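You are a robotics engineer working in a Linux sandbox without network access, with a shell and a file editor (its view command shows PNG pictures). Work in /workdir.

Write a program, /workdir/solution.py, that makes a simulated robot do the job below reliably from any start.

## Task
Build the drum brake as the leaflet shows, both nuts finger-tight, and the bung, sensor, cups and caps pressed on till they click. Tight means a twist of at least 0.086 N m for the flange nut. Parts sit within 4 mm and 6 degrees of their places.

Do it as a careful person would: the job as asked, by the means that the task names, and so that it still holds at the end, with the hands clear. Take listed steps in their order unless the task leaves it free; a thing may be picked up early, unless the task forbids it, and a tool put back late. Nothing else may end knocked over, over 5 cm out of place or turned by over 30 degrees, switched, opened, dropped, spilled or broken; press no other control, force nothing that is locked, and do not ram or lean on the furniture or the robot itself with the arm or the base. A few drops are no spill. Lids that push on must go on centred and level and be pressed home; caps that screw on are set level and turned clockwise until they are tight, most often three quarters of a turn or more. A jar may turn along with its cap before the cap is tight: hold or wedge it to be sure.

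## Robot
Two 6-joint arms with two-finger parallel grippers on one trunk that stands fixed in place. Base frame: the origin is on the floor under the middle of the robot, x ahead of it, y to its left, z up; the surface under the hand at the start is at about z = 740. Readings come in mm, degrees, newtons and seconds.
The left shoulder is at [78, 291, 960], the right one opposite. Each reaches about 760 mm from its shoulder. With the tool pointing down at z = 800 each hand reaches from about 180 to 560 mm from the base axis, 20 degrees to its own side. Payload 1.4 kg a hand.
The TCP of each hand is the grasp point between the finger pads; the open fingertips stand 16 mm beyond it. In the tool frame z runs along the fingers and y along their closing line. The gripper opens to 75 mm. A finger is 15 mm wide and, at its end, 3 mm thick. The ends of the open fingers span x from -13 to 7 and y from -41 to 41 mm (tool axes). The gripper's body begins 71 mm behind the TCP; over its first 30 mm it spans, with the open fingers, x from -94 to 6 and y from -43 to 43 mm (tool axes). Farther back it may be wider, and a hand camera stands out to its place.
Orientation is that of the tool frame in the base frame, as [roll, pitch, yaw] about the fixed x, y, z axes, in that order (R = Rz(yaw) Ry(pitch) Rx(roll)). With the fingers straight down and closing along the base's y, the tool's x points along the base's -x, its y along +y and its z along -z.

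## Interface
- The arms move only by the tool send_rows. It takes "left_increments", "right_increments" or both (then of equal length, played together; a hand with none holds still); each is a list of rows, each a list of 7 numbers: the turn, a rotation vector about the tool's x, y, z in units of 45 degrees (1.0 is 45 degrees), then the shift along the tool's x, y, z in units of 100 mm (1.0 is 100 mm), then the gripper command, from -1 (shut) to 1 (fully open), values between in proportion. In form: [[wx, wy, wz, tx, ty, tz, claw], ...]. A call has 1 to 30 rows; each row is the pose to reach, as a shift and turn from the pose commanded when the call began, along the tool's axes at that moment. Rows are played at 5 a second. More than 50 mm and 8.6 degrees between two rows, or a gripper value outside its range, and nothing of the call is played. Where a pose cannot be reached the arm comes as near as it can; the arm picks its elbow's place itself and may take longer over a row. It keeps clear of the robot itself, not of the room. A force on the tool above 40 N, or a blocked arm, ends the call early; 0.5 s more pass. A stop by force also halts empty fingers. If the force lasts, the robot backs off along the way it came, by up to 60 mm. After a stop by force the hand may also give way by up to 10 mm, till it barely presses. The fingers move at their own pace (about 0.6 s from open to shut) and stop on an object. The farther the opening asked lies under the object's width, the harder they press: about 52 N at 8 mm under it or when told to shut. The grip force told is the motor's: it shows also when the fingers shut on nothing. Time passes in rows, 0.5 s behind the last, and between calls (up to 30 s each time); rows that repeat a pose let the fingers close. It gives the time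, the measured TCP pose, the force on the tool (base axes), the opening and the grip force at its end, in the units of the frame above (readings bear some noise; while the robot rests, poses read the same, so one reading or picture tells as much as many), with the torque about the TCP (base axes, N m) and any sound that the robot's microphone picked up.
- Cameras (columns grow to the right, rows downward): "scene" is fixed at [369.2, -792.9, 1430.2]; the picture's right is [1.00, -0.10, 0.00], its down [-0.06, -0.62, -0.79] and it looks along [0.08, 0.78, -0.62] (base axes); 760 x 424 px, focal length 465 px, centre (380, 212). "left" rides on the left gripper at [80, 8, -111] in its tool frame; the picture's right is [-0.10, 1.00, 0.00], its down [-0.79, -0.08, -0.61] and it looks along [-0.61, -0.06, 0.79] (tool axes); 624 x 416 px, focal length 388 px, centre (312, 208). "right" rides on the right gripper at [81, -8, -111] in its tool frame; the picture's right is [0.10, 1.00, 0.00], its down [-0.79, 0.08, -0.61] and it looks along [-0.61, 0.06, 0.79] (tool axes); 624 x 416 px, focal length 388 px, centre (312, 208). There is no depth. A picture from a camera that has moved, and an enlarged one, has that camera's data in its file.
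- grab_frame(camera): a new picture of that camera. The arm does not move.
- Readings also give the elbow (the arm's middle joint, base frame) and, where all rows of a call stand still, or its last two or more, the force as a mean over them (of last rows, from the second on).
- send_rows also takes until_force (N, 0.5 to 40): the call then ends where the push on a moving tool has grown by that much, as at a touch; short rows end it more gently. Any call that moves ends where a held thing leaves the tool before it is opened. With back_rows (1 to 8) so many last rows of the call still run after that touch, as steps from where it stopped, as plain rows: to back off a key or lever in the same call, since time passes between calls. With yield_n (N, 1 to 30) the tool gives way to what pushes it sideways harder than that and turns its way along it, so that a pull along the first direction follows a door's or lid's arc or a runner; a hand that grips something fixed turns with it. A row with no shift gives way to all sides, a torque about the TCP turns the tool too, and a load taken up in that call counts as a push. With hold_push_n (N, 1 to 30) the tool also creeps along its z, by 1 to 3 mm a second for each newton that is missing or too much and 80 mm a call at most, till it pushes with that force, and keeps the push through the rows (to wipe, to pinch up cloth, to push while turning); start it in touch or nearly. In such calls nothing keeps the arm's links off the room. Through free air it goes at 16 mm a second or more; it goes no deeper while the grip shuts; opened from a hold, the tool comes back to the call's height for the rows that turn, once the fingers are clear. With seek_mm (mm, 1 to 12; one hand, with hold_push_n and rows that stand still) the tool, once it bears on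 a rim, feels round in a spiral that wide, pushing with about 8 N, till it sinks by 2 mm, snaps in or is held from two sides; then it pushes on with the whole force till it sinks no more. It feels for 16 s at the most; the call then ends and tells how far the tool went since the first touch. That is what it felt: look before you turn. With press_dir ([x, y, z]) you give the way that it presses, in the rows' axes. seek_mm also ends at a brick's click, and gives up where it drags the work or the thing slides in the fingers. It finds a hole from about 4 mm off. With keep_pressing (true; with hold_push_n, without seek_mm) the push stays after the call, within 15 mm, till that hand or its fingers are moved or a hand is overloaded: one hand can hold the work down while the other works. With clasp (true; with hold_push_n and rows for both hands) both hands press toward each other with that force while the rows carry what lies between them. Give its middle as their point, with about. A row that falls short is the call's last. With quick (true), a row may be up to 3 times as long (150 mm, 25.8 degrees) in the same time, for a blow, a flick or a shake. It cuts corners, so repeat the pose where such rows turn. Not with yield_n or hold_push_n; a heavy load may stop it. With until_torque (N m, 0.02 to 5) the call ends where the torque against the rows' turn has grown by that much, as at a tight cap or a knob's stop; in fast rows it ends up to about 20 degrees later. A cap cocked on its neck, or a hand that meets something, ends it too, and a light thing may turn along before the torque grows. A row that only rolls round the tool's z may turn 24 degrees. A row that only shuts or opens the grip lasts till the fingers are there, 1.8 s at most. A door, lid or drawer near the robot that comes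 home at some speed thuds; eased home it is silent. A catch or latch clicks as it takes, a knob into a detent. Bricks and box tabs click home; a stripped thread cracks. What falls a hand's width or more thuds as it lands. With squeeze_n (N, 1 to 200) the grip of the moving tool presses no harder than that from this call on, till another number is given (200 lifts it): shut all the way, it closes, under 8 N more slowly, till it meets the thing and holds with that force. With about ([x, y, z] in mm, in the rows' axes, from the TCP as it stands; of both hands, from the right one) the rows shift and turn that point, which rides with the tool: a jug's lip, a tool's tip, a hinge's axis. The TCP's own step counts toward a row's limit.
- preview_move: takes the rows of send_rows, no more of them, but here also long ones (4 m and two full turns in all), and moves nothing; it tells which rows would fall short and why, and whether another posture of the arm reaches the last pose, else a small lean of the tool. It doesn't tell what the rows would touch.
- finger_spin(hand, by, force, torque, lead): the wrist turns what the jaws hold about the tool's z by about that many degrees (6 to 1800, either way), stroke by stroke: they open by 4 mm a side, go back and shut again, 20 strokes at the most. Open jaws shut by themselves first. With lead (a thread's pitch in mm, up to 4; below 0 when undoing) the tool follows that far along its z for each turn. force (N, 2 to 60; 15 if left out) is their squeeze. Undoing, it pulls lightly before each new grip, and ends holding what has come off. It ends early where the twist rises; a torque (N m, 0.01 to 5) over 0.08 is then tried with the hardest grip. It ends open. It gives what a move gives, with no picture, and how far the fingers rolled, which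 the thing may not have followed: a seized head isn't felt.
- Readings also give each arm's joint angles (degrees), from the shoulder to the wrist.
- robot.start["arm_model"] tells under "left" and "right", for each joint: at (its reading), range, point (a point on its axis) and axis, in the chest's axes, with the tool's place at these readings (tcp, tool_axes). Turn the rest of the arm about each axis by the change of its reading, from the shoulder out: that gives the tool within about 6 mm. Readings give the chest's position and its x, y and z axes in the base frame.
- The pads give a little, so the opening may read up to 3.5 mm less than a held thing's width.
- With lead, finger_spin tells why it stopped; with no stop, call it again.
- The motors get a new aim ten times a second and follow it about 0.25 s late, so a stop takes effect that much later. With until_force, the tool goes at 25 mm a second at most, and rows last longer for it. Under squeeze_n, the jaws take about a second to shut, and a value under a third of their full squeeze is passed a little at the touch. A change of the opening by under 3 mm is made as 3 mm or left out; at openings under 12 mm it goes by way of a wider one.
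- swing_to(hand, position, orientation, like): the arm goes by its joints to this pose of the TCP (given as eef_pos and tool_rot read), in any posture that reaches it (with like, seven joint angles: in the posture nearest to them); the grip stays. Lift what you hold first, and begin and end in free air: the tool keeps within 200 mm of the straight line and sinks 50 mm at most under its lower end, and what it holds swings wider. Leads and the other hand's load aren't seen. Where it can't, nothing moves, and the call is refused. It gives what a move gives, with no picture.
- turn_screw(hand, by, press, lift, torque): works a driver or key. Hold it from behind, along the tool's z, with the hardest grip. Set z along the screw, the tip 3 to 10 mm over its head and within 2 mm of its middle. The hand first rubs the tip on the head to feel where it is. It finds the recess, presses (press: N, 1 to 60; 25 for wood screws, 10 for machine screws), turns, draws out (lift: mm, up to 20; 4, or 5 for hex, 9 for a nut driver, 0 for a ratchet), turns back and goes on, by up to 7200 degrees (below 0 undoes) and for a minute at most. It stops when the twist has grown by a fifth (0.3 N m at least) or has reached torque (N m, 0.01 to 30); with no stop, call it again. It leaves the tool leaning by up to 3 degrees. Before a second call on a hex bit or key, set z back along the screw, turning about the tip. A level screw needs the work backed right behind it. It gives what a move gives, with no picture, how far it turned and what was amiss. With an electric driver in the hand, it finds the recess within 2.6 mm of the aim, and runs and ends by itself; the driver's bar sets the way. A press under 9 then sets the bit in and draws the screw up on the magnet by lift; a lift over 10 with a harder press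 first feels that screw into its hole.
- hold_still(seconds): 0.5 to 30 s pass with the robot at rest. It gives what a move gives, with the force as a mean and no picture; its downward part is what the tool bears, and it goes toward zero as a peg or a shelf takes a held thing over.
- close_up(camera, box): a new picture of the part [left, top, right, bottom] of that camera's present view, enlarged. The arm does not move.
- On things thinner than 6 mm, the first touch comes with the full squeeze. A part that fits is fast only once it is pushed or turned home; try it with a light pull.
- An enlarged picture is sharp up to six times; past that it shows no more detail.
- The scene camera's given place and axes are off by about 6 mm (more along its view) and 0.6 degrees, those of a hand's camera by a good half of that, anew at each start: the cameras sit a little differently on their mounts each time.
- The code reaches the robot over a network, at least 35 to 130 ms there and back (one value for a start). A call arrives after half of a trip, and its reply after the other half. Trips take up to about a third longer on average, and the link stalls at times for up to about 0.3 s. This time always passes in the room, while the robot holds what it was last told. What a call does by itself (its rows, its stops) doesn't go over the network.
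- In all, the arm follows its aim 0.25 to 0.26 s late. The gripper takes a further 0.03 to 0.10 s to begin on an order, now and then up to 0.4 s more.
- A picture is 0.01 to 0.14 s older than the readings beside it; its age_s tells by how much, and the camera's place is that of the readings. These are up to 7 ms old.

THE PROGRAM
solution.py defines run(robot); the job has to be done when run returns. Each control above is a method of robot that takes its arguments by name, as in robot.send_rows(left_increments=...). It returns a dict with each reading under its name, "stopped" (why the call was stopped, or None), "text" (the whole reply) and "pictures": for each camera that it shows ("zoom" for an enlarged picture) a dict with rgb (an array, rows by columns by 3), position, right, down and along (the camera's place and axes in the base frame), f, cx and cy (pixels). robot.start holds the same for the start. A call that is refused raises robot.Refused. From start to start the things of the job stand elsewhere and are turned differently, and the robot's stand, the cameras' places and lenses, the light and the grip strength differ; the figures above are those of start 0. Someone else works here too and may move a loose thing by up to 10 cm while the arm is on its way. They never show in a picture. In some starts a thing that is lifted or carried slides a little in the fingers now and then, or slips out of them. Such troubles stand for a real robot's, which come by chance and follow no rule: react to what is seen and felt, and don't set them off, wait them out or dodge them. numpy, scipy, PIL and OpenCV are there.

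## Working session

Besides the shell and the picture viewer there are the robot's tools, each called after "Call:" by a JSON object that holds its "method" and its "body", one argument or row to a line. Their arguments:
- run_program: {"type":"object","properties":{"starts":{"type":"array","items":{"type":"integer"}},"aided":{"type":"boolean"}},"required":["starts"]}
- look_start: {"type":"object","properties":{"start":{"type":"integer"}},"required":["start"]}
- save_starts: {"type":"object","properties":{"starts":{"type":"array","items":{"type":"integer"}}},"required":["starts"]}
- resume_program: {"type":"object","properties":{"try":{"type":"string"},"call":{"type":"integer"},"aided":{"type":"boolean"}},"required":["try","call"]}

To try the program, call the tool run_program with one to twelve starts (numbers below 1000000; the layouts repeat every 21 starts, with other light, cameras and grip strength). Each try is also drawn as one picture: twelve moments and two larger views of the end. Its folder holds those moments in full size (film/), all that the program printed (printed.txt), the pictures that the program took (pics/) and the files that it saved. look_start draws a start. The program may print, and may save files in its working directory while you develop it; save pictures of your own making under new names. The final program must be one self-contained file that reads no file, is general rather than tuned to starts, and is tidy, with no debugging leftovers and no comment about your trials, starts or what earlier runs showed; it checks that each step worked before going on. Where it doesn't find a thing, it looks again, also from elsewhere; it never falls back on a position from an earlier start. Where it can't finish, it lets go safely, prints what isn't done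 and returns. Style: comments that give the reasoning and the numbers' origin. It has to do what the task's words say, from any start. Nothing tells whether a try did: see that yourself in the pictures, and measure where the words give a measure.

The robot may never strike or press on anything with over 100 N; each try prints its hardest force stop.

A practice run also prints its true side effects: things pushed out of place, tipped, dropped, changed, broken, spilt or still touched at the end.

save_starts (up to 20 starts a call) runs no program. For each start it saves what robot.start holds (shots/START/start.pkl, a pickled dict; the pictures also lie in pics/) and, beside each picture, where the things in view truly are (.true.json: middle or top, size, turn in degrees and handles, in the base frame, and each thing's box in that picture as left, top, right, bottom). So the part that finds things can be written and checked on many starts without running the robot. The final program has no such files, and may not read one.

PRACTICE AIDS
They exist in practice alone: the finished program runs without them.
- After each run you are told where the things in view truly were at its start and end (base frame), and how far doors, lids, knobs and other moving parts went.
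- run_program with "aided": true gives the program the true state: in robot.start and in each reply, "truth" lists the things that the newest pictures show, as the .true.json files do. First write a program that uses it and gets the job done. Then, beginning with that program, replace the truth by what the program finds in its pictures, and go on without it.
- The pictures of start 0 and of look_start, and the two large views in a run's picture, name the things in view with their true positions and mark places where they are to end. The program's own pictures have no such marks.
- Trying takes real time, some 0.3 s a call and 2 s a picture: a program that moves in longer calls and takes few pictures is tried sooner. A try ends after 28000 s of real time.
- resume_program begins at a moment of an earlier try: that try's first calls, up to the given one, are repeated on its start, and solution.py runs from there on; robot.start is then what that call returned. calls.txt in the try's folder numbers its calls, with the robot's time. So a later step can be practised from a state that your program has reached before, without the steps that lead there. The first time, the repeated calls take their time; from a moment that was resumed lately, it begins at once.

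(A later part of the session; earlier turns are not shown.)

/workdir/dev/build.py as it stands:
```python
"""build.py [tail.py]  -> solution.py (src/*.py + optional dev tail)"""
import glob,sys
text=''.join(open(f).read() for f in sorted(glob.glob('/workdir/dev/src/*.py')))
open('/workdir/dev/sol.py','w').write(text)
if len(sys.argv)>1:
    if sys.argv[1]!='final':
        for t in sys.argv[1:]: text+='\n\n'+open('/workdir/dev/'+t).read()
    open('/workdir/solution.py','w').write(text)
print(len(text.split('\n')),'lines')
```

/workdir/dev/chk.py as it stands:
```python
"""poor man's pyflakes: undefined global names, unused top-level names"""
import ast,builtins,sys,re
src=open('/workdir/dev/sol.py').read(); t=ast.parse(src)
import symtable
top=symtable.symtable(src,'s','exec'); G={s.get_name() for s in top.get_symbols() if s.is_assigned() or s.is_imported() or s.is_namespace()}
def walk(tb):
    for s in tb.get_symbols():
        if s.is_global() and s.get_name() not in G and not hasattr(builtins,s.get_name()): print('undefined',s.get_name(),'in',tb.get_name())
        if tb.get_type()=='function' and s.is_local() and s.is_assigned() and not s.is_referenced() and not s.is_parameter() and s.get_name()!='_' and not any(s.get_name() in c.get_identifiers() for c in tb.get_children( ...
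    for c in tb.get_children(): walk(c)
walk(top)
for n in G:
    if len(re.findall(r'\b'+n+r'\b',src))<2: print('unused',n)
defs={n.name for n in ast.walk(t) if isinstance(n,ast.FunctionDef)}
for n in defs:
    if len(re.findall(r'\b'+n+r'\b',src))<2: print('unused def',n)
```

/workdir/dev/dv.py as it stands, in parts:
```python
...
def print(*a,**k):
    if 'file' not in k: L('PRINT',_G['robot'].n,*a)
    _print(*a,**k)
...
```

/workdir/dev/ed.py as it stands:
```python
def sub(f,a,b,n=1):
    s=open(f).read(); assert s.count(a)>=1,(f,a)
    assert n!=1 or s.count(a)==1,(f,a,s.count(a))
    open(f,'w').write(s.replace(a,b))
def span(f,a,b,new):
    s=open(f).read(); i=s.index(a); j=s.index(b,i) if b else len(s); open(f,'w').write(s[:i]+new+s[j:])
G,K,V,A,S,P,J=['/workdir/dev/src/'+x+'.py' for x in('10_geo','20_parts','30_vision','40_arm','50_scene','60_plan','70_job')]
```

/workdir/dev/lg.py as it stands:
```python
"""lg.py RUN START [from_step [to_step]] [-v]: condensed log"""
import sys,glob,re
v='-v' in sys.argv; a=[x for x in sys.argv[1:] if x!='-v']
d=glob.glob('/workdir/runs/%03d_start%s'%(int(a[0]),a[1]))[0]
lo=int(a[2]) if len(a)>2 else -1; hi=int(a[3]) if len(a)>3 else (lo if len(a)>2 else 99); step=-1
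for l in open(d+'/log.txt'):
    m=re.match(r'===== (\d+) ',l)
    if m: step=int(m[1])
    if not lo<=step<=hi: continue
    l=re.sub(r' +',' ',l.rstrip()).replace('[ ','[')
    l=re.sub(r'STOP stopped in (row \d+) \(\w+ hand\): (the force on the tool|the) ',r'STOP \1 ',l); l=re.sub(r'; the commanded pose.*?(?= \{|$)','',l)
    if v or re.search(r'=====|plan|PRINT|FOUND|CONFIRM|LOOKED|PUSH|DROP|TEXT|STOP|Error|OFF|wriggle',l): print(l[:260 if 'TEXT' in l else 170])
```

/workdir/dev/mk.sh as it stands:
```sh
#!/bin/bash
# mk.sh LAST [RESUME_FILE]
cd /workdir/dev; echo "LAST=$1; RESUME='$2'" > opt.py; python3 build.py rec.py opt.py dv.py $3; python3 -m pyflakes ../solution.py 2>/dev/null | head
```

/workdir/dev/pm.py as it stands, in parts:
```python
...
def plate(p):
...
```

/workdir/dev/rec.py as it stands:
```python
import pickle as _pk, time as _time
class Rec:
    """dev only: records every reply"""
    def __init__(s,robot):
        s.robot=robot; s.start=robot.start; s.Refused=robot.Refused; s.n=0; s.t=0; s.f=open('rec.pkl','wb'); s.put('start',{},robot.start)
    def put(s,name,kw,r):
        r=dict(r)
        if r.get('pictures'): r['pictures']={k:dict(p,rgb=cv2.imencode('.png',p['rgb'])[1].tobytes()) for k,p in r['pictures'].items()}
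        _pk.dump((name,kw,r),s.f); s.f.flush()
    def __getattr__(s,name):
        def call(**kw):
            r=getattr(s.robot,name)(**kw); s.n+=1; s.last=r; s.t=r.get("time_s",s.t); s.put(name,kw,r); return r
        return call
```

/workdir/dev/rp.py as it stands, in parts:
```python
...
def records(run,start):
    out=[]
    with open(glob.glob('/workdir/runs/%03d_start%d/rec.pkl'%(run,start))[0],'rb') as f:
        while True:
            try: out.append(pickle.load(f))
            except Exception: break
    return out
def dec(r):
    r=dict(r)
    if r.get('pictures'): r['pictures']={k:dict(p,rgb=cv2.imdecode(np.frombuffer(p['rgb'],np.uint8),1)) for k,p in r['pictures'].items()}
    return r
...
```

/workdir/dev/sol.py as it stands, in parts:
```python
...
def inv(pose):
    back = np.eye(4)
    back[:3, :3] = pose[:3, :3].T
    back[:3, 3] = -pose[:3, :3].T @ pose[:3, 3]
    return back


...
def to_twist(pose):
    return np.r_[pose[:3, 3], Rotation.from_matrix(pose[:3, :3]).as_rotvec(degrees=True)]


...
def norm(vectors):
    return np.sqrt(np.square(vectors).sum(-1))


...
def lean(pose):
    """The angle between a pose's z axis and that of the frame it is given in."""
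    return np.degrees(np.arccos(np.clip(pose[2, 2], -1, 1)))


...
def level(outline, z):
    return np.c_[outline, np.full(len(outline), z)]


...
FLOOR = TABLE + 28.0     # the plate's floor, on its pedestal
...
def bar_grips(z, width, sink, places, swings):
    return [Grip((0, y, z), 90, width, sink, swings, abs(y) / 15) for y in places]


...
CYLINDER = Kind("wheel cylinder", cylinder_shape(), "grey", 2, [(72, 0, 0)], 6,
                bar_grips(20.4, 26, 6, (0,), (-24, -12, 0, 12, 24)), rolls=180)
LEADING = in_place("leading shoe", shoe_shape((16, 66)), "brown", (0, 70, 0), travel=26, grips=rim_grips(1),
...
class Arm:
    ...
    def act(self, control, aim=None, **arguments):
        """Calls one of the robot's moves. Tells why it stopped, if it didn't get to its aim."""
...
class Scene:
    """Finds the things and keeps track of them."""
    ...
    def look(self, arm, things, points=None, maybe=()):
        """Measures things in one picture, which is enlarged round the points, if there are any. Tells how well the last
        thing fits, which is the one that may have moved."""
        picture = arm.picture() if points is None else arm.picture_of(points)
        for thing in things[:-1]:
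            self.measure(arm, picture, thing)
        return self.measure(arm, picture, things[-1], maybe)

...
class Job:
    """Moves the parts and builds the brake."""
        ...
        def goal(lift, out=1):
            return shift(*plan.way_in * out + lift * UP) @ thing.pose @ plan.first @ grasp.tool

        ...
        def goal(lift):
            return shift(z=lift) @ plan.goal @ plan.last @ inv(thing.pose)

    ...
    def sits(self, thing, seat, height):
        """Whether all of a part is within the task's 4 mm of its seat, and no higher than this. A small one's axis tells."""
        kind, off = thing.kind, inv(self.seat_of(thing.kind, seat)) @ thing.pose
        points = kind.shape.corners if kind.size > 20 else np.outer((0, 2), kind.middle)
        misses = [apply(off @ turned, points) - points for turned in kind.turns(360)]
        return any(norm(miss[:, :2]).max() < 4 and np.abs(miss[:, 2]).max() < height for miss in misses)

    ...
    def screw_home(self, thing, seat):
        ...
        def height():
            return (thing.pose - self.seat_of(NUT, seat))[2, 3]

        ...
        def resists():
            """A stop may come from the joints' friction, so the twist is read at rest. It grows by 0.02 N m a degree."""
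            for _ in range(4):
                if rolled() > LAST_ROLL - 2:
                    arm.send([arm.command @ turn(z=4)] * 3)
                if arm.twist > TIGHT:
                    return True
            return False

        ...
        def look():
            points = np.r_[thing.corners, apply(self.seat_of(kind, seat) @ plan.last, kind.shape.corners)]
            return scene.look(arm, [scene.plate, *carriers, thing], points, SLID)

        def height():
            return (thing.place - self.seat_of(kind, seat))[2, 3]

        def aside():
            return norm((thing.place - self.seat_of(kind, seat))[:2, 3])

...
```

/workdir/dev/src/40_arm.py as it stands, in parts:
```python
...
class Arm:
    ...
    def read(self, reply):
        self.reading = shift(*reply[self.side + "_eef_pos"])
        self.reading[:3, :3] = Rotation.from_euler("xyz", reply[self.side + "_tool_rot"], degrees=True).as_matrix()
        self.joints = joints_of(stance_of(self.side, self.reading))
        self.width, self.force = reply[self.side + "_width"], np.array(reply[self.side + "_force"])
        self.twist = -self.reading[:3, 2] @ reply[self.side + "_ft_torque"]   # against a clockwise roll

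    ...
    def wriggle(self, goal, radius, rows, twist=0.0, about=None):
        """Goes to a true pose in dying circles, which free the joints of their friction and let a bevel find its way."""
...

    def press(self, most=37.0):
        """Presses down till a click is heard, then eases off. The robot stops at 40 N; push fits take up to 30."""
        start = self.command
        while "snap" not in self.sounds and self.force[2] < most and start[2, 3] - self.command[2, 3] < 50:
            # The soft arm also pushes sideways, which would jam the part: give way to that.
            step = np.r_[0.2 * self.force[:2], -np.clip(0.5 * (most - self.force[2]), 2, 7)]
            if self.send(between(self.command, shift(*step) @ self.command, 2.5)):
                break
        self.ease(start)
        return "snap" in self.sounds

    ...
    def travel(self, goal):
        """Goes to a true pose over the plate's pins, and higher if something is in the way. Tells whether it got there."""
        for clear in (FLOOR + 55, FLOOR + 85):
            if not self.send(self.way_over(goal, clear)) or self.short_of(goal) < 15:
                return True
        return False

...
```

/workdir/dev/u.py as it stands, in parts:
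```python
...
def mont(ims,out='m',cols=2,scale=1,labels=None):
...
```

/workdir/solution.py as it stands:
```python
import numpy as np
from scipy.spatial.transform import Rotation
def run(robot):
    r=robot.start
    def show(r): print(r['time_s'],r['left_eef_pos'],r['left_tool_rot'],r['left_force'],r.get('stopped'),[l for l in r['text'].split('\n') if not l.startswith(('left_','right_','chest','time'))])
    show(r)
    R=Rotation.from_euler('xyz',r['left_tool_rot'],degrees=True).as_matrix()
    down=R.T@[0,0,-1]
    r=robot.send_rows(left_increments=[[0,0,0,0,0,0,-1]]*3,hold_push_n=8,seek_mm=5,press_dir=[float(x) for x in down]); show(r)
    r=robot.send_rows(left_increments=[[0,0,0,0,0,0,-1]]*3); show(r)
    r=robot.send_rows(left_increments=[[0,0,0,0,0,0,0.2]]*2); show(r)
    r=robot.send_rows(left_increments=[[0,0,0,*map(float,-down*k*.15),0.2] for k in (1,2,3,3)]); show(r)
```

```bash
cd /workdir/dev; python3 - <<'E'
from ed import *
sub(K,"bar_grips(20.4, 26, 6, (0,), (-24, -12, 0, 12, 24))","bar_grips(20.4, 26, 4.5, (0,), (-12, 0, 12))")
sub(A,'''    def press(self, most=37.0):''','''    def seek(self):
        """Has the robot feel round for the hole that a held part has missed."""
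        self.act(self.robot.send_rows, hold_push_n=8, seek_mm=5, press_dir=[*map(float, -self.reading[2, :3])],
                 **{self.side + "_increments": [[0] * 6 + [self.claw]] * 3})

    def press(self, most=37.0):''')
sub(A,'''        for clear in (FLOOR + 55, FLOOR + 85):
''','''        if norm(to_twist(inv(self.command) @ self.reading)[3:]) > 2:   # the robot has changed its aim by itself
            self.command = self.reading
        for clear in (FLOOR + 55, FLOOR + 85):
''')
sub(J,'''            for _ in range(4):
                arm.wriggle(goal(kind.drop - 2), 0.8, 6, 0.5, thing.middle)
                look()
                if aside() < 1.5 and (kind.clicks or height() < kind.drop + 3):
                    break
''','''            for attempt in range(4):
                if attempt and not kind.fastens and height() > kind.drop + 3:
                    arm.seek()
                else:
                    arm.wriggle(goal(kind.drop - 2), 0.8, 6, 0.5, thing.middle)
                look()
                if (aside() < 1.5 or kind.screws) and (kind.clicks or height() < kind.drop + 3):
                    break
''')
sub(J,'''        return any(norm(miss[:, :2]).max() < 4 and np.abs(miss[:, 2]).max() < height for miss in misses)''',
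'''        return ((kind.size < 20 or lean(off) < 4)
                and any(norm(miss[:, :2]).max() < 4 and np.abs(miss[:, 2]).max() < height for miss in misses))''')
sub(J,'"""Whether all of a part is within the task\'s 4 mm of its seat, and no higher than this. A small one\'s axis tells."""',
'"""Whether all of a part is within the task\'s 4 mm of its seat, no higher than this, and level. For a small one,\n        its axis tells."""')
E
python3 build.py; python3 lg.py 31 1 -1 -1 -v | grep -E "FOUND|travel|see back" | cut -c1-120 | tail -52; python3 lg.py 31 1 11 12 | cut -c1-150| tail -22
```

```text
2020 lines
9 travel r by [155.4 343.6 12.2] miss [-0.1 0.5 1.7] 0.3 f[-1.2 -0.8 -0.5] w74.9
 see backing pl q0.79 moved [5.9 -7.6 -3.1 -1.0 0.7 -0.0]
11 travel r by [13.2 53.6 -53.3] miss [-0.2 -1.1 1.7] 0.2 f[-1.3 -1.4 0.1] w74.9
 see backing pl q0.74 moved [-1.0 3.5 -0.1 -0.1 0.5 0.1]
13 travel r by [20.7 -20.6 4.1] miss [1.3 -0.6 1.6] 0.6 f[-2.1 -2.6 -0.5] w74.9
 see backing pl q0.77 moved [0.5 2.2 0.8 0.5 0.0 0.4]
15 travel r by [-116.3 -41.1 12.3] miss [0.6 0.6 -1.9] 0.7 f[1.9 1.1 1.0] w74.9
 see backing pl q0.77 moved [-3.6 2.7 -1.4 0.2 0.3 0.2]
19 travel r by [-25.5 -189.0 2.1] miss [0.1 1.0 -1.7] 0.2 f[1.9 0.2 0.2] w74.9
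 see backing pl q0.59 moved [-6.9 -0.6 -4.6 -0.3 0.3 0.2]
23 travel r by [8.3 -162.8 -0.3] miss [0.7 1.8 0.1] 0.2 f[0.8 -0.3 -0.7] w74.9
 see backing pl q0.00
27 travel r by [67.1 151.0 0.5] miss [-0.1 -0.3 0.2] 0.1 f[-2.9 -0.1 0.3] w74.9
 see backing pl q0.73 moved [2.6 -3.1 -2.4 -0.4 -0.1 -0.2]
31 travel r by [57.2 -4.9 -5.5] miss [-1.8 2.5 -0.8] 0.5 f[-2.9 -1.0 0.7] w74.9
 see backing pl q0.69
35 travel r by [72.4 -3.2 -3.6] miss [-0.0 1.0 2.7] 0.5 f[-0.2 -0.3 0.9] w74.9
 see backing pl q0.59 moved [-0.8 -0.0 0.1 0.0 0.0 0.1]
39 travel r by [-255.4 -137.1 24.0] miss [1.7 1.2 -1.2] 0.1 f[-1.7 0.2 -0.2] w74.9
40 travel l by [82.6 -305.3 -18.5] miss [0.4 1.7 -0.1] 0.5 f[-2.2 2.2 -0.5] w74.9
 see backing pl q0.78 moved [-2.3 1.8 -1.4 0.2 0.3 0.2]
44 travel l by [-36.3 201.3 -1.0] miss [0.1 -0.6 0.4] 0.5 f[1.8 -0.7 0.2] w74.9
 see backing pl q0.63 moved [-4.1 -1.4 -1.0 -0.0 0.2 -0.3]
48 travel l by [9.2 160.5 -0.9] miss [1.3 -0.5 1.1] 0.2 f[-1.9 -0.5 -0.7] w74.9
 see backing pl q0.00
52 travel l by [67.2 -156.0 -0.4] miss [-1.0 1.3 -0.7] 0.3 f[-1.2 -0.8 -0.6] w74.9
 see backing pl q0.75 moved [0.8 2.7 -1.3 0.2 -0.1 0.1]
56 travel l by [72.7 0.6 -1.3] miss [1.0 -2.1 0.9] 0.3 f[-3.6 0.6 -0.2] w74.9
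 see backing pl q0.76
60 travel l by [55.5 3.2 -8.2] miss [-1.7 -1.3 0.1] 0.2 f[2.5 -1.0 1.0] w74.9
 see backing pl q0.70 moved [2.1 -0.3 1.1 -0.1 -0.3 0.0]
FOUND hold-down spring [562.4 -250.2 746.2] 0 0 score 0.86
FOUND spring cup [444.9 -271.5 744.5] 0 0 score 0.85
FOUND pivot cap [469.4 -212.0 745.0] 0 0 score 0.90
FOUND flange nut [335.2 -39.8 745.9] 50 0 score 0.89
FOUND hold-down spring [616.7 -242.8 746.2] -0 0 score 0.88
FOUND bung [379.3 347.9 748.0] 0 0 score 0.88
FOUND pivot cap [400.4 -211.4 745.0] 0 0 score 0.84
FOUND wheel cylinder [394.1 243.4 757.0] 2 0 score 0.73
FOUND flange nut [342.4 107.9 745.9] 29 0 score 0.83
FOUND blue spring [690.5 -275.3 745.8] 172 0 score 0.71
FOUND red spring [759.8 -267.0 745.8] 3 0 score 0.80
FOUND trailing shoe [516.1 -84.8 756.5] -12 0 score 0.71
FOUND pawl [650.7 408.3 760.5] 89 0 score 0.72
FOUND cover plate [534.6 409.3 754.5] -0 0 score 0.78
FOUND spring cup [683.6 -422.6 744.5] 0 0 score 0.67
FOUND leading shoe [504.8 174.6 756.5] 24 0 score 0.73
FOUND anchor block [464.9 388.4 749.0] 153 0 score 0.73
FOUND sensor [331.2 10.9 757.0] 0 0 score 0.68
FOUND strut [583.3 403.5 762.5] -1 0 score 0.56
FOUND tray [614.8 404.9 746.5] 179 0 score 0.57
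FOUND handbrake lever [685.4 406.4 760.5] 88 0 score 0.61
507 wriggle l by [1.6 0.3 -9.5] miss [0.2 -0.8 1.0] 0.1 f[0.8 -0.5 0.8] w20.9
 OFF [0.5 -0.5 5.2 0.3 -1.0 -0.4]
510 send l [529.0 129.9 817.8] r-54 tw0.05 f[-3.4 1.7 12.0] w20.9 TEXT heard: snap
 OFF [0.2 -0.8 -0.2 0.1 -1.0 -0.4]
 OFF [-0.1 -0.2 0.3 0.3 -0.4 -0.3]
===== True [array([-0.1, -0.2, 0.3, 0.3, -0.4, -0.3])]
===== 12 spring cup
plan spring cup [683.6 -422.6 740.0] 0 0 right cost 4.9 lean 44 w21 in 0 out 0 (array([43.9, -3.1, -3.3]), array([44.0, -0.0, -0.0])) (41.2, 41.2) REL
PRINT 518 spring cup: it isn't where it was seen
FOUND spring cup [661.5 -283.8 744.5] 0 0 score 0.48
 OFF [124.2 -253.4 -60.5 0.0 -0.1 0.1]
 OFF [124.2 -253.4 -60.5 0.0 -0.1 0.1]
CONFIRM spring cup False [661.5 -283.8 744.5] 0 0
FOUND spring cup [675.7 -490.8 744.5] 0 0 score 0.53
 OFF [136.6 -451.3 -60.6 1.6 40.7 -0.6]
 OFF [142.5 -452.7 -64.1 1.4 38.0 -1.0]
CONFIRM spring cup True [685.8 -482.9 740.2] 2 38
LOOKED for spring cup True calls 16 cpu 3
plan spring cup [683.0 -482.8 736.6] 2 38 NONE None
===== False []
PRINT 534 Stopped: the spring cup couldn't be fitted.
PRINT 535 Not fitted: spring cup, pawl, handbrake lever, strut, red spring, blue spring, pivot cap, pivot cap.
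```

View /workdir/runs/031_start1/film.png

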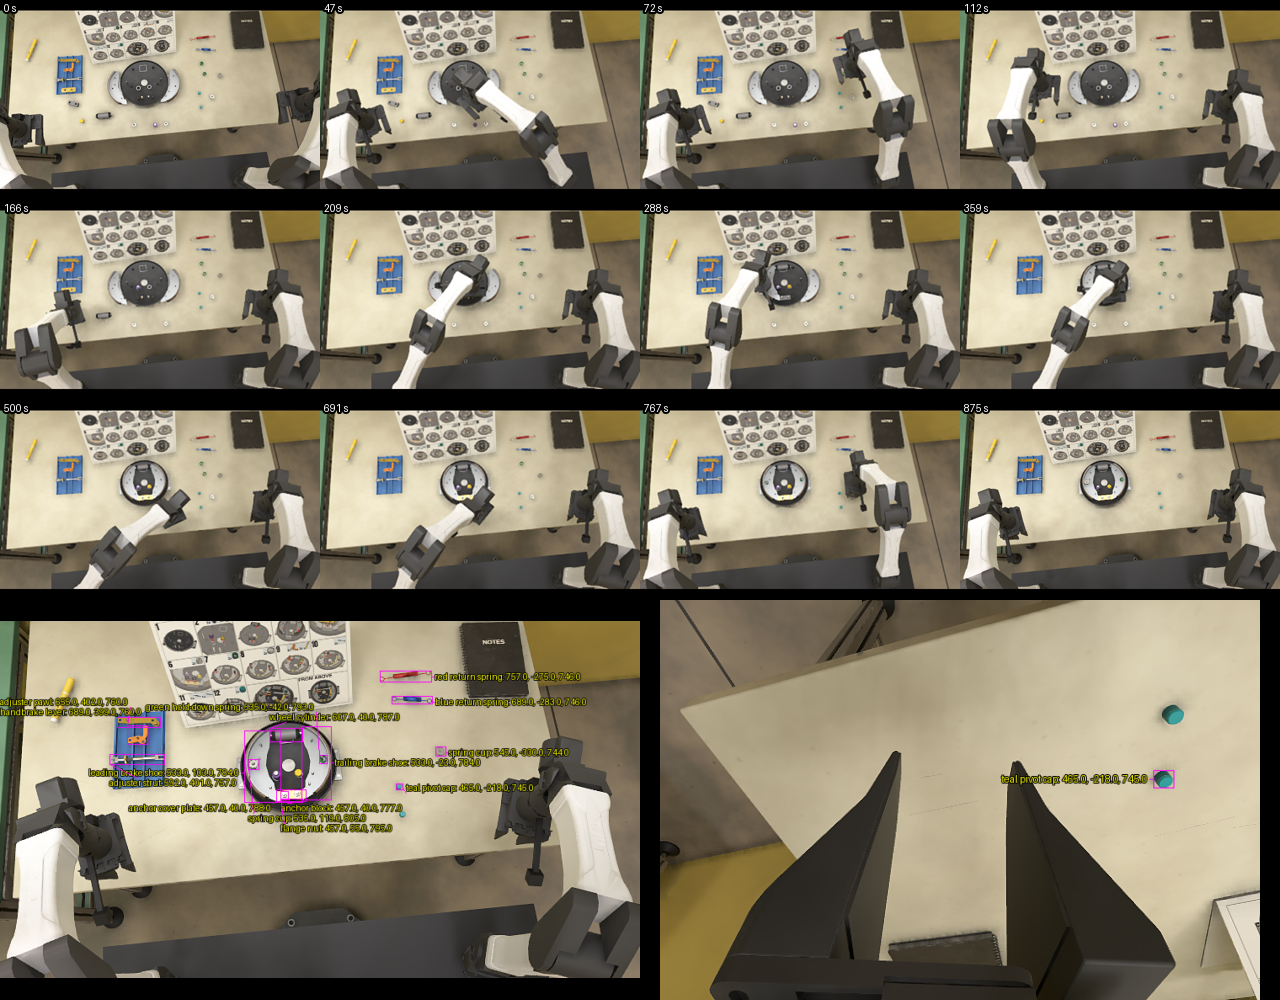

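```bash
cd /workdir/dev; cat > sv.py <<'E'
"""replays a run's own solution up to a call; keeps the state at each search"""
import sys,os,glob,pickle,types,tempfile,copy,numpy as np
from rp import records,dec
def searches(run,start,last):
    R=records(run,start); d=glob.glob('/workdir/runs/%03d_start%d'%(run,start))[0]; cwd=os.getcwd()
    os.chdir(tempfile.mkdtemp())
    class Done(BaseException): pass
    class Rb:
        start=dec(R[0][2]); i=0
        class Refused(Exception): pass
        def __getattr__(s,name):
            def call(**k):
                s.i+=1
                if s.i>=min(len(R),last): raise Done
                assert R[s.i][0]==name,(s.i,name,R[s.i][0]); return dec(R[s.i][2])
            return call
    m=types.ModuleType('solution'); sys.modules['solution']=m
    exec(compile(open(d+'/solution.py').read(),'s','exec'),m.__dict__)
    out=[]; rb=Rb(); f=m.Scene.search
    def g(s,arm,pic,kinds,*a,**k):
        r=f(s,arm,pic,kinds,*a,**k)
        out.append(dict(i=rb.i,side=arm.side,camera=arm.camera,white=arm.white,mount=arm.mount,width=arm.width,plate=s.plate.pose,kinds=[k.name for k in kinds],found=[(x.kind.name,x.place,x.score) for x in r]))
        return r
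    m.Scene.search=g; m.Job.withdraw=lambda s:None
    try: m.run(rb)
    except Done: pass
    os.chdir(cwd); pickle.dump(out,open('/tmp/srch_%d_%d.pkl'%(run,start),'wb'))
    return out
if __name__=='__main__':
    for o in searches(*map(int,sys.argv[1:])):
        if 'spring cup' in o['kinds']: print(o['i'],o['side'],[(p[:2,3].round().tolist(),round(s,2)) for n,p,s in o['found'] if n=='spring cup'])
E
python3 sv.py 31 1 39; cat > t.py <<'E'
from rp import *
R=records(31,1); ims=[];lab=[]
for i in (29,30,33,34,37,38):
    ims.append(next(iter(dec(R[i][2])['pictures'].values()))['rgb']); lab.append(str(i))
u.mont(ims,'a',2,1,lab)
E
python3 t.py
```

```text
17 right [([630.0, -106.0], np.float64(0.49)), ([423.0, -40.0], np.float64(0.47)), ([423.0, -57.0], np.float64(0.46)), ([443.0, -96.0], np.float64(0.47))]
18 right [([340.0, 106.0], np.float64(0.6)), ([336.0, -39.0], np.float64(0.6)), ([347.0, 114.0], np.float64(0.52)), ([298.0, 140.0], np.float64(0.47))]
21 right [([431.0, -270.0], np.float64(0.42)), ([394.0, -301.0], np.float64(0.39)), ([362.0, -317.0], np.float64(0.38)), ([319.0, -326.0], np.float64(0.39))]
22 right [([333.0, -39.0], np.float64(0.6)), ([333.0, -50.0], np.float64(0.46)), ([338.0, -31.0], np.float64(0.55)), ([301.0, -46.0], np.float64(0.48))]
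25 right [([303.0, -366.0], np.float64(0.35)), ([304.0, -408.0], np.float64(0.35)), ([304.0, -397.0], np.float64(0.36)), ([307.0, -583.0], np.float64(0.38))]
26 right [([445.0, -273.0], np.float64(0.84)), ([438.0, -279.0], np.float64(0.64)), ([423.0, -288.0], np.float64(0.5)), ([452.0, -260.0], np.float64(0.48))]
29 right [([445.0, -271.0], np.float64(0.85)), ([524.0, -324.0], np.float64(0.46)), ([542.0, -326.0], np.float64(0.55)), ([556.0, -343.0], np.float64(0.41))]
30 right [([334.0, -45.0], np.float64(0.63)), ([460.0, -115.0], np.float64(0.47)), ([425.0, -48.0], np.float64(0.5)), ([437.0, -91.0], np.float64(0.46))]
33 right [([684.0, -423.0], np.float64(0.67)), ([548.0, -324.0], np.float64(0.58)), ([684.0, -435.0], np.float64(0.57)), ([679.0, -446.0], np.float64(0.57))]
34 right [([456.0, -111.0], np.float64(0.45)), ([426.0, -60.0], np.float64(0.47)), ([585.0, -131.0], np.float64(0.44)), ([426.0, -75.0], np.float64(0.46))]
37 right [([684.0, -423.0], np.float64(0.5)), ([682.0, -442.0], np.float64(0.52)), ([693.0, -420.0], np.float64(0.5)), ([721.0, -416.0], np.float64(0.51))]
38 right [([672.0, -23.0], np.float64(0.52)), ([674.0, -49.0], np.float64(0.54)), ([674.0, -34.0], np.float64(0.52)), ([672.0, -10.0], np.float64(0.52))]
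```

View /workdir/v/a.png

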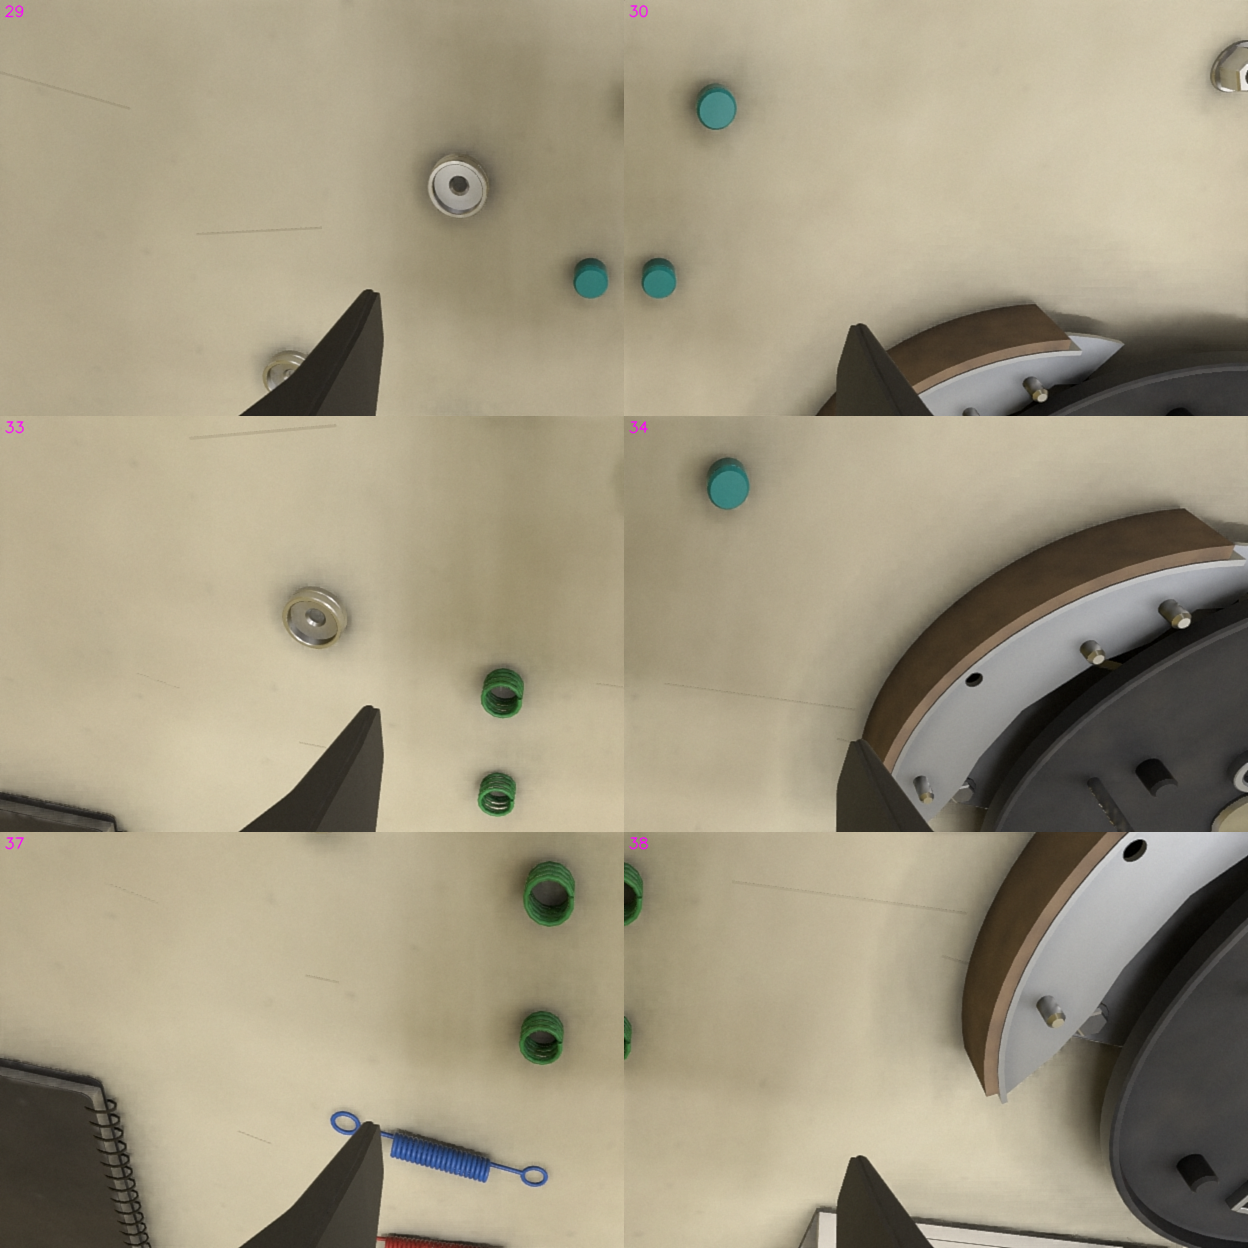

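```bash
cd /workdir/dev; ls /workdir/shots | tr '\n' ' '; ls /workdir/shots/1 /workdir/shots/1/pics; cat d1.py; ls /workdir/runs | tr '\n' ' '; ls /workdir/runs/031_start1 | head -30 | tr '\n' ' '
```

```text
0 1 10 11 12 13 14 15 16 17 18 19 2 3 4 5 6 7 8 9 /workdir/shots/1:
pics
start.pkl

/workdir/shots/1/pics:
000_left.json
000_left.png
000_left.true.json
000_right.json
000_right.png
000_right.true.json
000_scene.json
000_scene.png
000_scene.true.json
from rp import *
import sys
NAME={'wheel speed sensor':SENSOR,'yellow inspection bung':BUNG,'anchor block':BLOCK,'wheel cylinder':CYLINDER,'leading brake shoe':LEADING,'trailing brake shoe':TRAILING,'anchor cover plate':COVER,'flange nut':NUT,'green hold-down spring':GREEN,'spring cup':CUP,'adjuster pawl':PAWL,'handbrake lever':LEVER,'adjuster strut':STRUT,'red return spring':RED,'blue return spring':BLUE,'teal pivot cap':CAP,'ribbed parts rest':TRAY}
def truth(R):
    T={}
    for n,k,r in R:
        for t in r.get('truth') or []:
            if t['name'] in NAME: T[(t['name'],round(t['centre'][0]/3),round(t['centre'][1]/3))]=(NAME[t['name']],np.array(t['centre']),t['yaw'])
    return list(T.values())
def centre(kind,pose): c=kind.shape.corners; return apply(pose,(c.min(0)+c.max(0))/2)
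def walk(R):
    class Rb: start=dec(R[0][2])
    sc=Scene(Rb)
    for n,k,r in R[1:]:
        if n=='send_rows':
            arm=sc.arms['right_increments' in k]; arm.follow(r)
        else:
            arm=sc.arms[k['camera']=='right']; yield sc,arm,n,Picture(list(dec(r)['pictures'].values())[0],arm.white)
def find_plate(sc,arm,pic):
    hidden=pic.covered(arm.hand()); cam=arm.camera
    c=propose(pic,cam,PLATE,shift(z=FLOOR),'table',hidden==0,hidden,1)
    place=c[0][1]; best=None
    qs=[]
    for yaw in range(0,360,20):
        f=fit_shape(pic,PLATE.shape,inv(cam)@shift(*place[:3,3])@turn(z=yaw),spread(4,4,8,2.5,2.5,8),arm.hand()); qs.append(f.quality)
        if best is None or f.quality>best.quality: best=f
    P=cam@best.pose
    sc.plate=sc.add(PLATE,shift(*P[:2,3],FLOOR)@turn(z=heading(P)),spread(20,20,.3,.05,.05,4))
    return c[0][0],np.sort(qs)[-3:],P[:3,3],heading(P)
if __name__=='__main__':
  for s in map(int,sys.argv[1:]):
    R=records(11,s); qs=[]; t0=time.time()
    for sc,arm,n,pic in walk(R):
        if n!='grab_frame': continue
        if sc.plate is None: print(s,find_plate(sc,arm,pic),time.time()-t0)
        f=sc.measure(arm,pic,sc.plate); qs.append(f.quality if f else 0)
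    print(np.array(qs),'\n  ',sc.plate.pose[:3,3],heading(sc.plate.pose),*[a.offset for a in sc.arms],*[to_twist(a.bend) for a in sc.arms],time.time()-t0)
002_start1 003_start9 004_start1 005_start9 006_start9 007_start4 008_start2 009_start9 010_start2 010_start9 011_start0 011_start1 011_start10 011_start2 011_start3 011_start4 011_start5 011_start6 011_start7 011_start8 011_start9 012_start1 012_start4 013_start1 014_start1 015_start1 016_start1 017_start1 018_start1 019_start1 020_start1 021_start1 022_start1 023_start1 024_start1 025_start1 026_start1 027_start1 028_start1 029_start1 030_start0 030_start10 030_start11 030_start12 030_start2 030_start3 030_start4 030_start5 030_start6 030_start7 030_start8 030_start9 031_start1 031_start10 031_start17 031_start2 031_start3 031_start4 032_start3 033_start1 calls.txt ck_063.pkl ck_088.pkl ck_110.pkl ck_132.pkl ck_163.pkl ck_192.pkl ck_215.pkl ck_237.pkl ck_319.pkl ck_406.pkl ck_449.pkl ck_476.pkl ck_515.pkl film film.png log.txt o_0003.jpg o_0005.jpg o_0007.jpg o_0010.jpg o_0012.jpg o_0014.jpg o_0016.jpg o_0020.jpg o_0024.jpg o_0028.jpg o_0032.jpg o_0036.jpg o_0041.jpg 
```

```bash
cd /workdir/dev; ./mk.sh 0; python3 chk.py | head
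```

```text
2131 lines
unused local section in band
unused local wire in spring_shape
unused local back in slope
unused local drawn_in in way_over
unused local tips in wishes
unused local middle in views
unused local arm in confirm
unused local with_tray in lose
unused local some in hand_pieces
unused local steps in opening
```

Call:
{"method": "run_program", "body": {
  "starts": [13,14,15,16,18,19]
}}

```text
start 13: the program ran to its end; ended at 127 s after 48 calls; force stops 0; side effects: none; picture: runs/034_start13/film.png
truly, at the start (base frame, mm): wheel cylinder middle [415.0, 206.0, 757.0], turned -104.0 degrees; anchor block middle [456.0, 345.0, 749.0], turned -105.0 degrees; anchor cover plate middle [538.0, 390.0, 754.0], turned -85.0 degrees; leading brake shoe middle [553.0, 189.0, 756.0], turned -94.0 degrees; green hold-down spring middle [486.0, -260.0, 747.0], turned -118.0 degrees; trailing brake shoe middle [594.0, -111.0, 756.0], turned -61.0 degrees; green hold-down spring middle [576.0, -368.0, 747.0], turned -87.0 degrees; handbrake lever middle [686.0, 403.0, 760.0], turned 5.0 degrees; adjuster pawl middle [652.0, 402.0, 760.0], turned 5.0 degrees; adjuster strut middle [590.0, 395.0, 757.0], turned -85.0 degrees; red return spring middle [643.0, -324.0, 746.0], turned -92.0 degrees; blue return spring middle [578.0, -266.0, 746.0], turned -59.0 degrees; spring cup middle [481.0, -216.0, 744.0], turned -96.0 degrees; teal pivot cap middle [472.0, -111.0, 745.0], turned -61.0 degrees; flange nut middle [395.0, 54.0, 746.0], turned -117.0 degrees; spring cup middle [444.0, -349.0, 744.0], turned -73.0 degrees
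truly, at the end (base frame, mm): anchor block middle [456.0, 345.0, 749.0], turned -105.0 degrees; anchor cover plate middle [538.0, 390.0, 754.0], turned -85.0 degrees; leading brake shoe middle [553.0, 189.0, 756.0], turned -94.0 degrees; green hold-down spring middle [486.0, -260.0, 747.0], turned -118.0 degrees; trailing brake shoe middle [594.0, -111.0, 756.0], turned -61.0 degrees; green hold-down spring middle [576.0, -368.0, 747.0], turned -87.0 degrees; handbrake lever middle [686.0, 403.0, 760.0], turned 5.0 degrees; adjuster pawl middle [652.0, 402.0, 760.0], turned 5.0 degrees; adjuster strut middle [590.0, 395.0, 757.0], turned -85.0 degrees; red return spring middle [643.0, -324.0, 746.0], turned -92.0 degrees; blue return spring middle [578.0, -266.0, 746.0], turned -59.0 degrees; spring cup middle [481.0, -216.0, 744.0], turned -96.0 degrees; teal pivot cap middle [472.0, -111.0, 745.0], turned -61.0 degrees; flange nut middle [395.0, 54.0, 746.0], turned -117.0 degrees; spring cup middle [444.0, -349.0, 744.0], turned -73.0 degrees; teal pivot cap middle [388.0, -143.0, 745.0], turned -81.0 degrees

start 14: the program ran to its end; ended at 130 s after 54 calls; force stops 0; side effects: none; picture: runs/034_start14/film.png
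truly, at the start (base frame, mm): wheel cylinder middle [407.0, 170.0, 757.0], turned -105.0 degrees; anchor block middle [357.0, 337.0, 749.0], turned -127.0 degrees; anchor cover plate middle [450.0, 384.0, 754.0], turned -78.0 degrees; leading brake shoe middle [560.0, 181.0, 756.0], turned -117.0 degrees; green hold-down spring middle [466.0, -185.0, 747.0], turned -97.0 degrees; trailing brake shoe middle [527.0, -114.0, 756.0], turned -84.0 degrees; green hold-down spring middle [593.0, -356.0, 747.0], turned -115.0 degrees; handbrake lever middle [596.0, 415.0, 760.0], turned 12.0 degrees; adjuster pawl middle [562.0, 410.0, 760.0], turned 12.0 degrees; adjuster strut middle [501.0, 394.0, 757.0], turned -78.0 degrees; red return spring middle [652.0, -297.0, 746.0], turned -106.0 degrees; blue return spring middle [585.0, -230.0, 746.0], turned -66.0 degrees; spring cup middle [381.0, -267.0, 744.0], turned -85.0 degrees; teal pivot cap middle [324.0, -104.0, 745.0], turned -103.0 degrees; flange nut middle [424.0, 94.0, 746.0], turned -113.0 degrees; spring cup middle [331.0, -257.0, 744.0], turned -118.0 degrees
truly, at the end (base frame, mm): wheel cylinder middle [407.0, 170.0, 757.0], turned -105.0 degrees; anchor block middle [357.0, 337.0, 749.0], turned -127.0 degrees; anchor cover plate middle [450.0, 384.0, 754.0], turned -78.0 degrees; leading brake shoe middle [560.0, 181.0, 756.0], turned -117.0 degrees; green hold-down spring middle [466.0, -185.0, 747.0], turned -97.0 degrees; trailing brake shoe middle [527.0, -114.0, 756.0], turned -84.0 degrees; green hold-down spring middle [593.0, -356.0, 747.0], turned -115.0 degrees; handbrake lever middle [596.0, 415.0, 760.0], turned 12.0 degrees; adjuster pawl middle [562.0, 410.0, 760.0], turned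 12.0 degrees; adjuster strut middle [501.0, 394.0, 757.0], turned -78.0 degrees; red return spring middle [652.0, -297.0, 746.0], turned -106.0 degrees; blue return spring middle [585.0, -230.0, 746.0], turned -66.0 degrees; spring cup middle [381.0, -267.0, 744.0], turned -85.0 degrees; teal pivot cap middle [324.0, -104.0, 745.0], turned -103.0 degrees; flange nut middle [424.0, 94.0, 746.0], turned -113.0 degrees; spring cup middle [331.0, -257.0, 744.0], turned -118.0 degrees

start 15: the program ran to its end; ended at 129 s after 60 calls; force stops 0; side effects: none; picture: runs/034_start15/film.png
truly, at the start (base frame, mm): wheel cylinder middle [344.0, 224.0, 757.0], turned -55.0 degrees; anchor block middle [350.0, 362.0, 749.0], turned -62.0 degrees; anchor cover plate middle [521.0, 427.0, 754.0], turned -115.0 degrees; leading brake shoe middle [546.0, 231.0, 756.0], turned -96.0 degrees; green hold-down spring middle [503.0, -204.0, 747.0], turned -66.0 degrees; trailing brake shoe middle [520.0, -95.0, 756.0], turned -79.0 degrees; green hold-down spring middle [644.0, -320.0, 747.0], turned -102.0 degrees; handbrake lever middle [657.0, 364.0, 760.0], turned -25.0 degrees; adjuster pawl middle [627.0, 380.0, 760.0], turned -25.0 degrees; adjuster strut middle [569.0, 405.0, 757.0], turned -115.0 degrees; red return spring middle [657.0, -223.0, 746.0], turned -93.0 degrees; blue return spring middle [570.0, -282.0, 746.0], turned -117.0 degrees; spring cup middle [333.0, -156.0, 744.0], turned -87.0 degrees; teal pivot cap middle [327.0, -105.0, 745.0], turned -71.0 degrees; flange nut middle [379.0, 1.0, 746.0], turned -121.0 degrees; spring cup middle [453.0, -234.0, 744.0], turned -71.0 degrees
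truly, at the end (base frame, mm): anchor cover plate middle [521.0, 427.0, 754.0], turned -115.0 degrees; leading brake shoe middle [546.0, 231.0, 756.0], turned -96.0 degrees; green hold-down spring middle [503.0, -204.0, 747.0], turned -66.0 degrees; trailing brake shoe middle [520.0, -95.0, 756.0], turned -79.0 degrees; green hold-down spring middle [644.0, -320.0, 747.0], turned -102.0 degrees; handbrake lever middle [657.0, 364.0, 760.0], turned -25.0 degrees; adjuster pawl middle [627.0, 380.0, 760.0], turned -25.0 degrees; adjuster strut middle [569.0, 405.0, 757.0], turned -115.0 degrees; red return spring middle [657.0, -223.0, 746.0], turned -93.0 degrees; blue return spring middle [570.0, -282.0, 746.0], turned -117.0 degrees; spring cup middle [333.0, -156.0, 744.0], turned -87.0 degrees; spring cup middle [453.0, -234.0, 744.0], turned -71.0 degrees; teal pivot cap middle [361.0, -195.0, 745.0], turned -55.0 degrees; ribbed parts rest middle [596.0, 392.0, 746.0], turned -115.0 degrees

start 16: the program ran to its end; ended at 125 s after 50 calls; force stops 0; side effects: none; picture: runs/034_start16/film.png
truly, at the start (base frame, mm): wheel cylinder middle [441.0, 170.0, 757.0], turned -91.0 degrees; anchor block middle [354.0, 328.0, 749.0], turned -67.0 degrees; anchor cover plate middle [445.0, 377.0, 754.0], turned -99.0 degrees; leading brake shoe middle [571.0, 160.0, 756.0], turned -107.0 degrees; green hold-down spring middle [397.0, -269.0, 747.0], turned -114.0 degrees; trailing brake shoe middle [511.0, -116.0, 756.0], turned -72.0 degrees; green hold-down spring middle [548.0, -284.0, 747.0], turned -124.0 degrees; handbrake lever middle [592.0, 353.0, 760.0], turned -9.0 degrees; adjuster pawl middle [559.0, 360.0, 760.0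], turned -9.0 degrees; adjuster strut middle [496.0, 368.0, 757.0], turned -99.0 degrees; red return spring middle [759.0, -254.0, 746.0], turned -117.0 degrees; blue return spring middle [594.0, -322.0, 746.0], turned -99.0 degrees; spring cup middle [341.0, -256.0, 744.0], turned -102.0 degrees; teal pivot cap middle [327.0, -133.0, 745.0], turned -111.0 degrees; flange nut middle [347.0, 157.0, 746.0], turned -119.0 degrees; spring cup middle [392.0, -360.0, 744.0], turned -61.0 degrees
truly, at the end (base frame, mm): wheel cylinder middle [441.0, 170.0, 757.0], turned -91.0 degrees; leading brake shoe middle [571.0, 160.0, 756.0], turned -107.0 degrees; green hold-down spring middle [397.0, -269.0, 747.0], turned -114.0 degrees; trailing brake shoe middle [511.0, -116.0, 756.0], turned -72.0 degrees; handbrake lever middle [592.0, 353.0, 760.0], turned -9.0 degrees; adjuster pawl middle [559.0, 360.0, 760.0], turned -9.0 degrees; red return spring middle [759.0, -254.0, 746.0], turned -117.0 degrees; blue return spring middle [594.0, -322.0, 746.0], turned -99.0 degrees; spring cup middle [341.0, -256.0, 744.0], turned -102.0 degrees; teal pivot cap middle [327.0, -133.0, 745.0], turned -111.0 degrees; spring cup middle [392.0, -360.0, 744.0], turned -61.0 degrees; teal pivot cap middle [459.0, -207.0, 745.0], turned -64.0 degrees; flange nut middle [333.0, 23.0, 746.0], turned -95.0 degrees; wheel speed sensor middle [369.0, -74.0, 757.0], turned -127.0 degrees; ribbed parts rest middle [526.0, 363.0, 746.0], turned -99.0 degrees

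start 18: the program ran to its end; ended at 149 s after 64 calls; force stops 0; side effects: none; picture: runs/034_start18/film.png
truly, at the start (base frame, mm): wheel cylinder middle [390.0, 238.0, 757.0], turned -119.0 degrees; anchor block middle [434.0, 340.0, 749.0], turned -76.0 degrees; anchor cover plate middle [547.0, 375.0, 754.0], turned -80.0 degrees; leading brake shoe middle [558.0, 189.0, 756.0], turned -92.0 degrees; green hold-down spring middle [485.0, -238.0, 747.0], turned -79.0 degrees; trailing brake shoe middle [526.0, -142.0, 756.0], turned -76.0 degrees; green hold-down spring middle [508.0, -313.0, 747.0], turned -77.0 degrees; handbrake lever middle [693.0, 401.0, 760.0], turned 10.0 degrees; adjuster pawl middle [660.0, 397.0, 760.0], turned 10.0 degrees; adjuster strut middle [598.0, 384.0, 757.0], turned -80.0 degrees; red return spring middle [615.0, -321.0, 746.0], turned -89.0 degrees; blue return spring middle [556.0, -276.0, 746.0], turned -79.0 degrees; spring cup middle [429.0, -240.0, 744.0], turned -125.0 degrees; teal pivot cap middle [326.0, -30.0, 745.0], turned -100.0 degrees; flange nut middle [322.0, 25.0, 746.0], turned -113.0 degrees; spring cup middle [455.0, -307.0, 744.0], turned -107.0 degrees
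truly, at the end (base frame, mm): wheel cylinder middle [390.0, 238.0, 757.0], turned -119.0 degrees; anchor block middle [434.0, 340.0, 749.0], turned -76.0 degrees; anchor cover plate middle [547.0, 375.0, 754.0], turned -80.0 degrees; leading brake shoe middle [558.0, 189.0, 756.0], turned -92.0 degrees; green hold-down spring middle [485.0, -238.0, 747.0], turned -79.0 degrees; trailing brake shoe middle [526.0, -142.0, 756.0], turned -76.0 degrees; green hold-down spring middle [508.0, -313.0, 747.0], turned -77.0 degrees; handbrake lever middle [693.0, 401.0, 760.0], turned 10.0 degrees; adjuster pawl middle [660.0, 397.0, 760.0], turned 10.0 degrees; adjuster strut middle [598.0, 384.0, 757.0], turned -80.0 degrees; red return spring middle [615.0, -321.0, 746.0], turned -89.0 degrees; blue return spring middle [556.0, -276.0, 746.0], turned -79.0 degrees; spring cup middle [429.0, -240.0, 744.0], turned -125.0 degrees; teal pivot cap middle [326.0, -30.0, 745.0], turned -100.0 degrees; flange nut middle [322.0, 25.0, 746.0], turned -113.0 degrees; spring cup middle [455.0, -307.0, 744.0], turned -107.0 degrees

start 19: the program ran to its end; ended at 128 s after 48 calls; force stops 0; side effects: none; picture: runs/034_start19/film.png
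truly, at the start (base frame, mm): wheel cylinder middle [361.0, 245.0, 757.0], turned -99.0 degrees; anchor block middle [415.0, 338.0, 749.0], turned -94.0 degrees; anchor cover plate middle [486.0, 455.0, 754.0], turned -115.0 degrees; leading brake shoe middle [555.0, 206.0, 756.0], turned -85.0 degrees; green hold-down spring middle [469.0, -275.0, 747.0], turned -99.0 degrees; trailing brake shoe middle [499.0, -182.0, 756.0], turned -94.0 degrees; green hold-down spring middle [612.0, -366.0, 747.0], turned -70.0 degrees; handbrake lever middle [621.0, 393.0, 760.0], turned -25.0 degrees; adjuster pawl middle [591.0, 409.0, 760.0], turned -25.0 degrees; adjuster strut middle [533.0, 433.0, 757.0], turned -115.0 degrees; red return spring middle [619.0, -229.0, 746.0], turned -92.0 degrees; blue return spring middle [565.0, -301.0, 746.0], turned -95.0 degrees; spring cup middle [381.0, -281.0, 744.0], turned -81.0 degrees; teal pivot cap middle [433.0, -27.0, 745.0], turned -57.0 degrees; flange nut middle [363.0, 9.0, 746.0], turned -91.0 degrees; spring cup middle [426.0, -259.0, 744.0], turned -128.0 degrees
truly, at the end (base frame, mm): anchor cover plate middle [486.0, 455.0, 754.0], turned -115.0 degrees; leading brake shoe middle [555.0, 206.0, 756.0], turned -85.0 degrees; green hold-down spring middle [469.0, -275.0, 747.0], turned -99.0 degrees; trailing brake shoe middle [499.0, -182.0, 756.0], turned -94.0 degrees; green hold-down spring middle [612.0, -366.0, 747.0], turned -70.0 degrees; handbrake lever middle [621.0, 393.0, 760.0], turned -25.0 degrees; adjuster pawl middle [591.0, 409.0, 760.0], turned -25.0 degrees; adjuster strut middle [533.0, 433.0, 757.0], turned -115.0 degrees; red return spring middle [619.0, -229.0, 746.0], turned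 -92.0 degrees; blue return spring middle [565.0, -301.0, 746.0], turned -95.0 degrees; spring cup middle [381.0, -281.0, 744.0], turned -81.0 degrees; teal pivot cap middle [433.0, -27.0, 745.0], turned -57.0 degrees; flange nut middle [363.0, 9.0, 746.0], turned -91.0 degrees; spring cup middle [426.0, -259.0, 744.0], turned -128.0 degrees; teal pivot cap middle [364.0, -209.0, 745.0], turned -74.0 degrees; flange nut middle [359.0, 126.0, 746.0], turned -118.0 degrees
```

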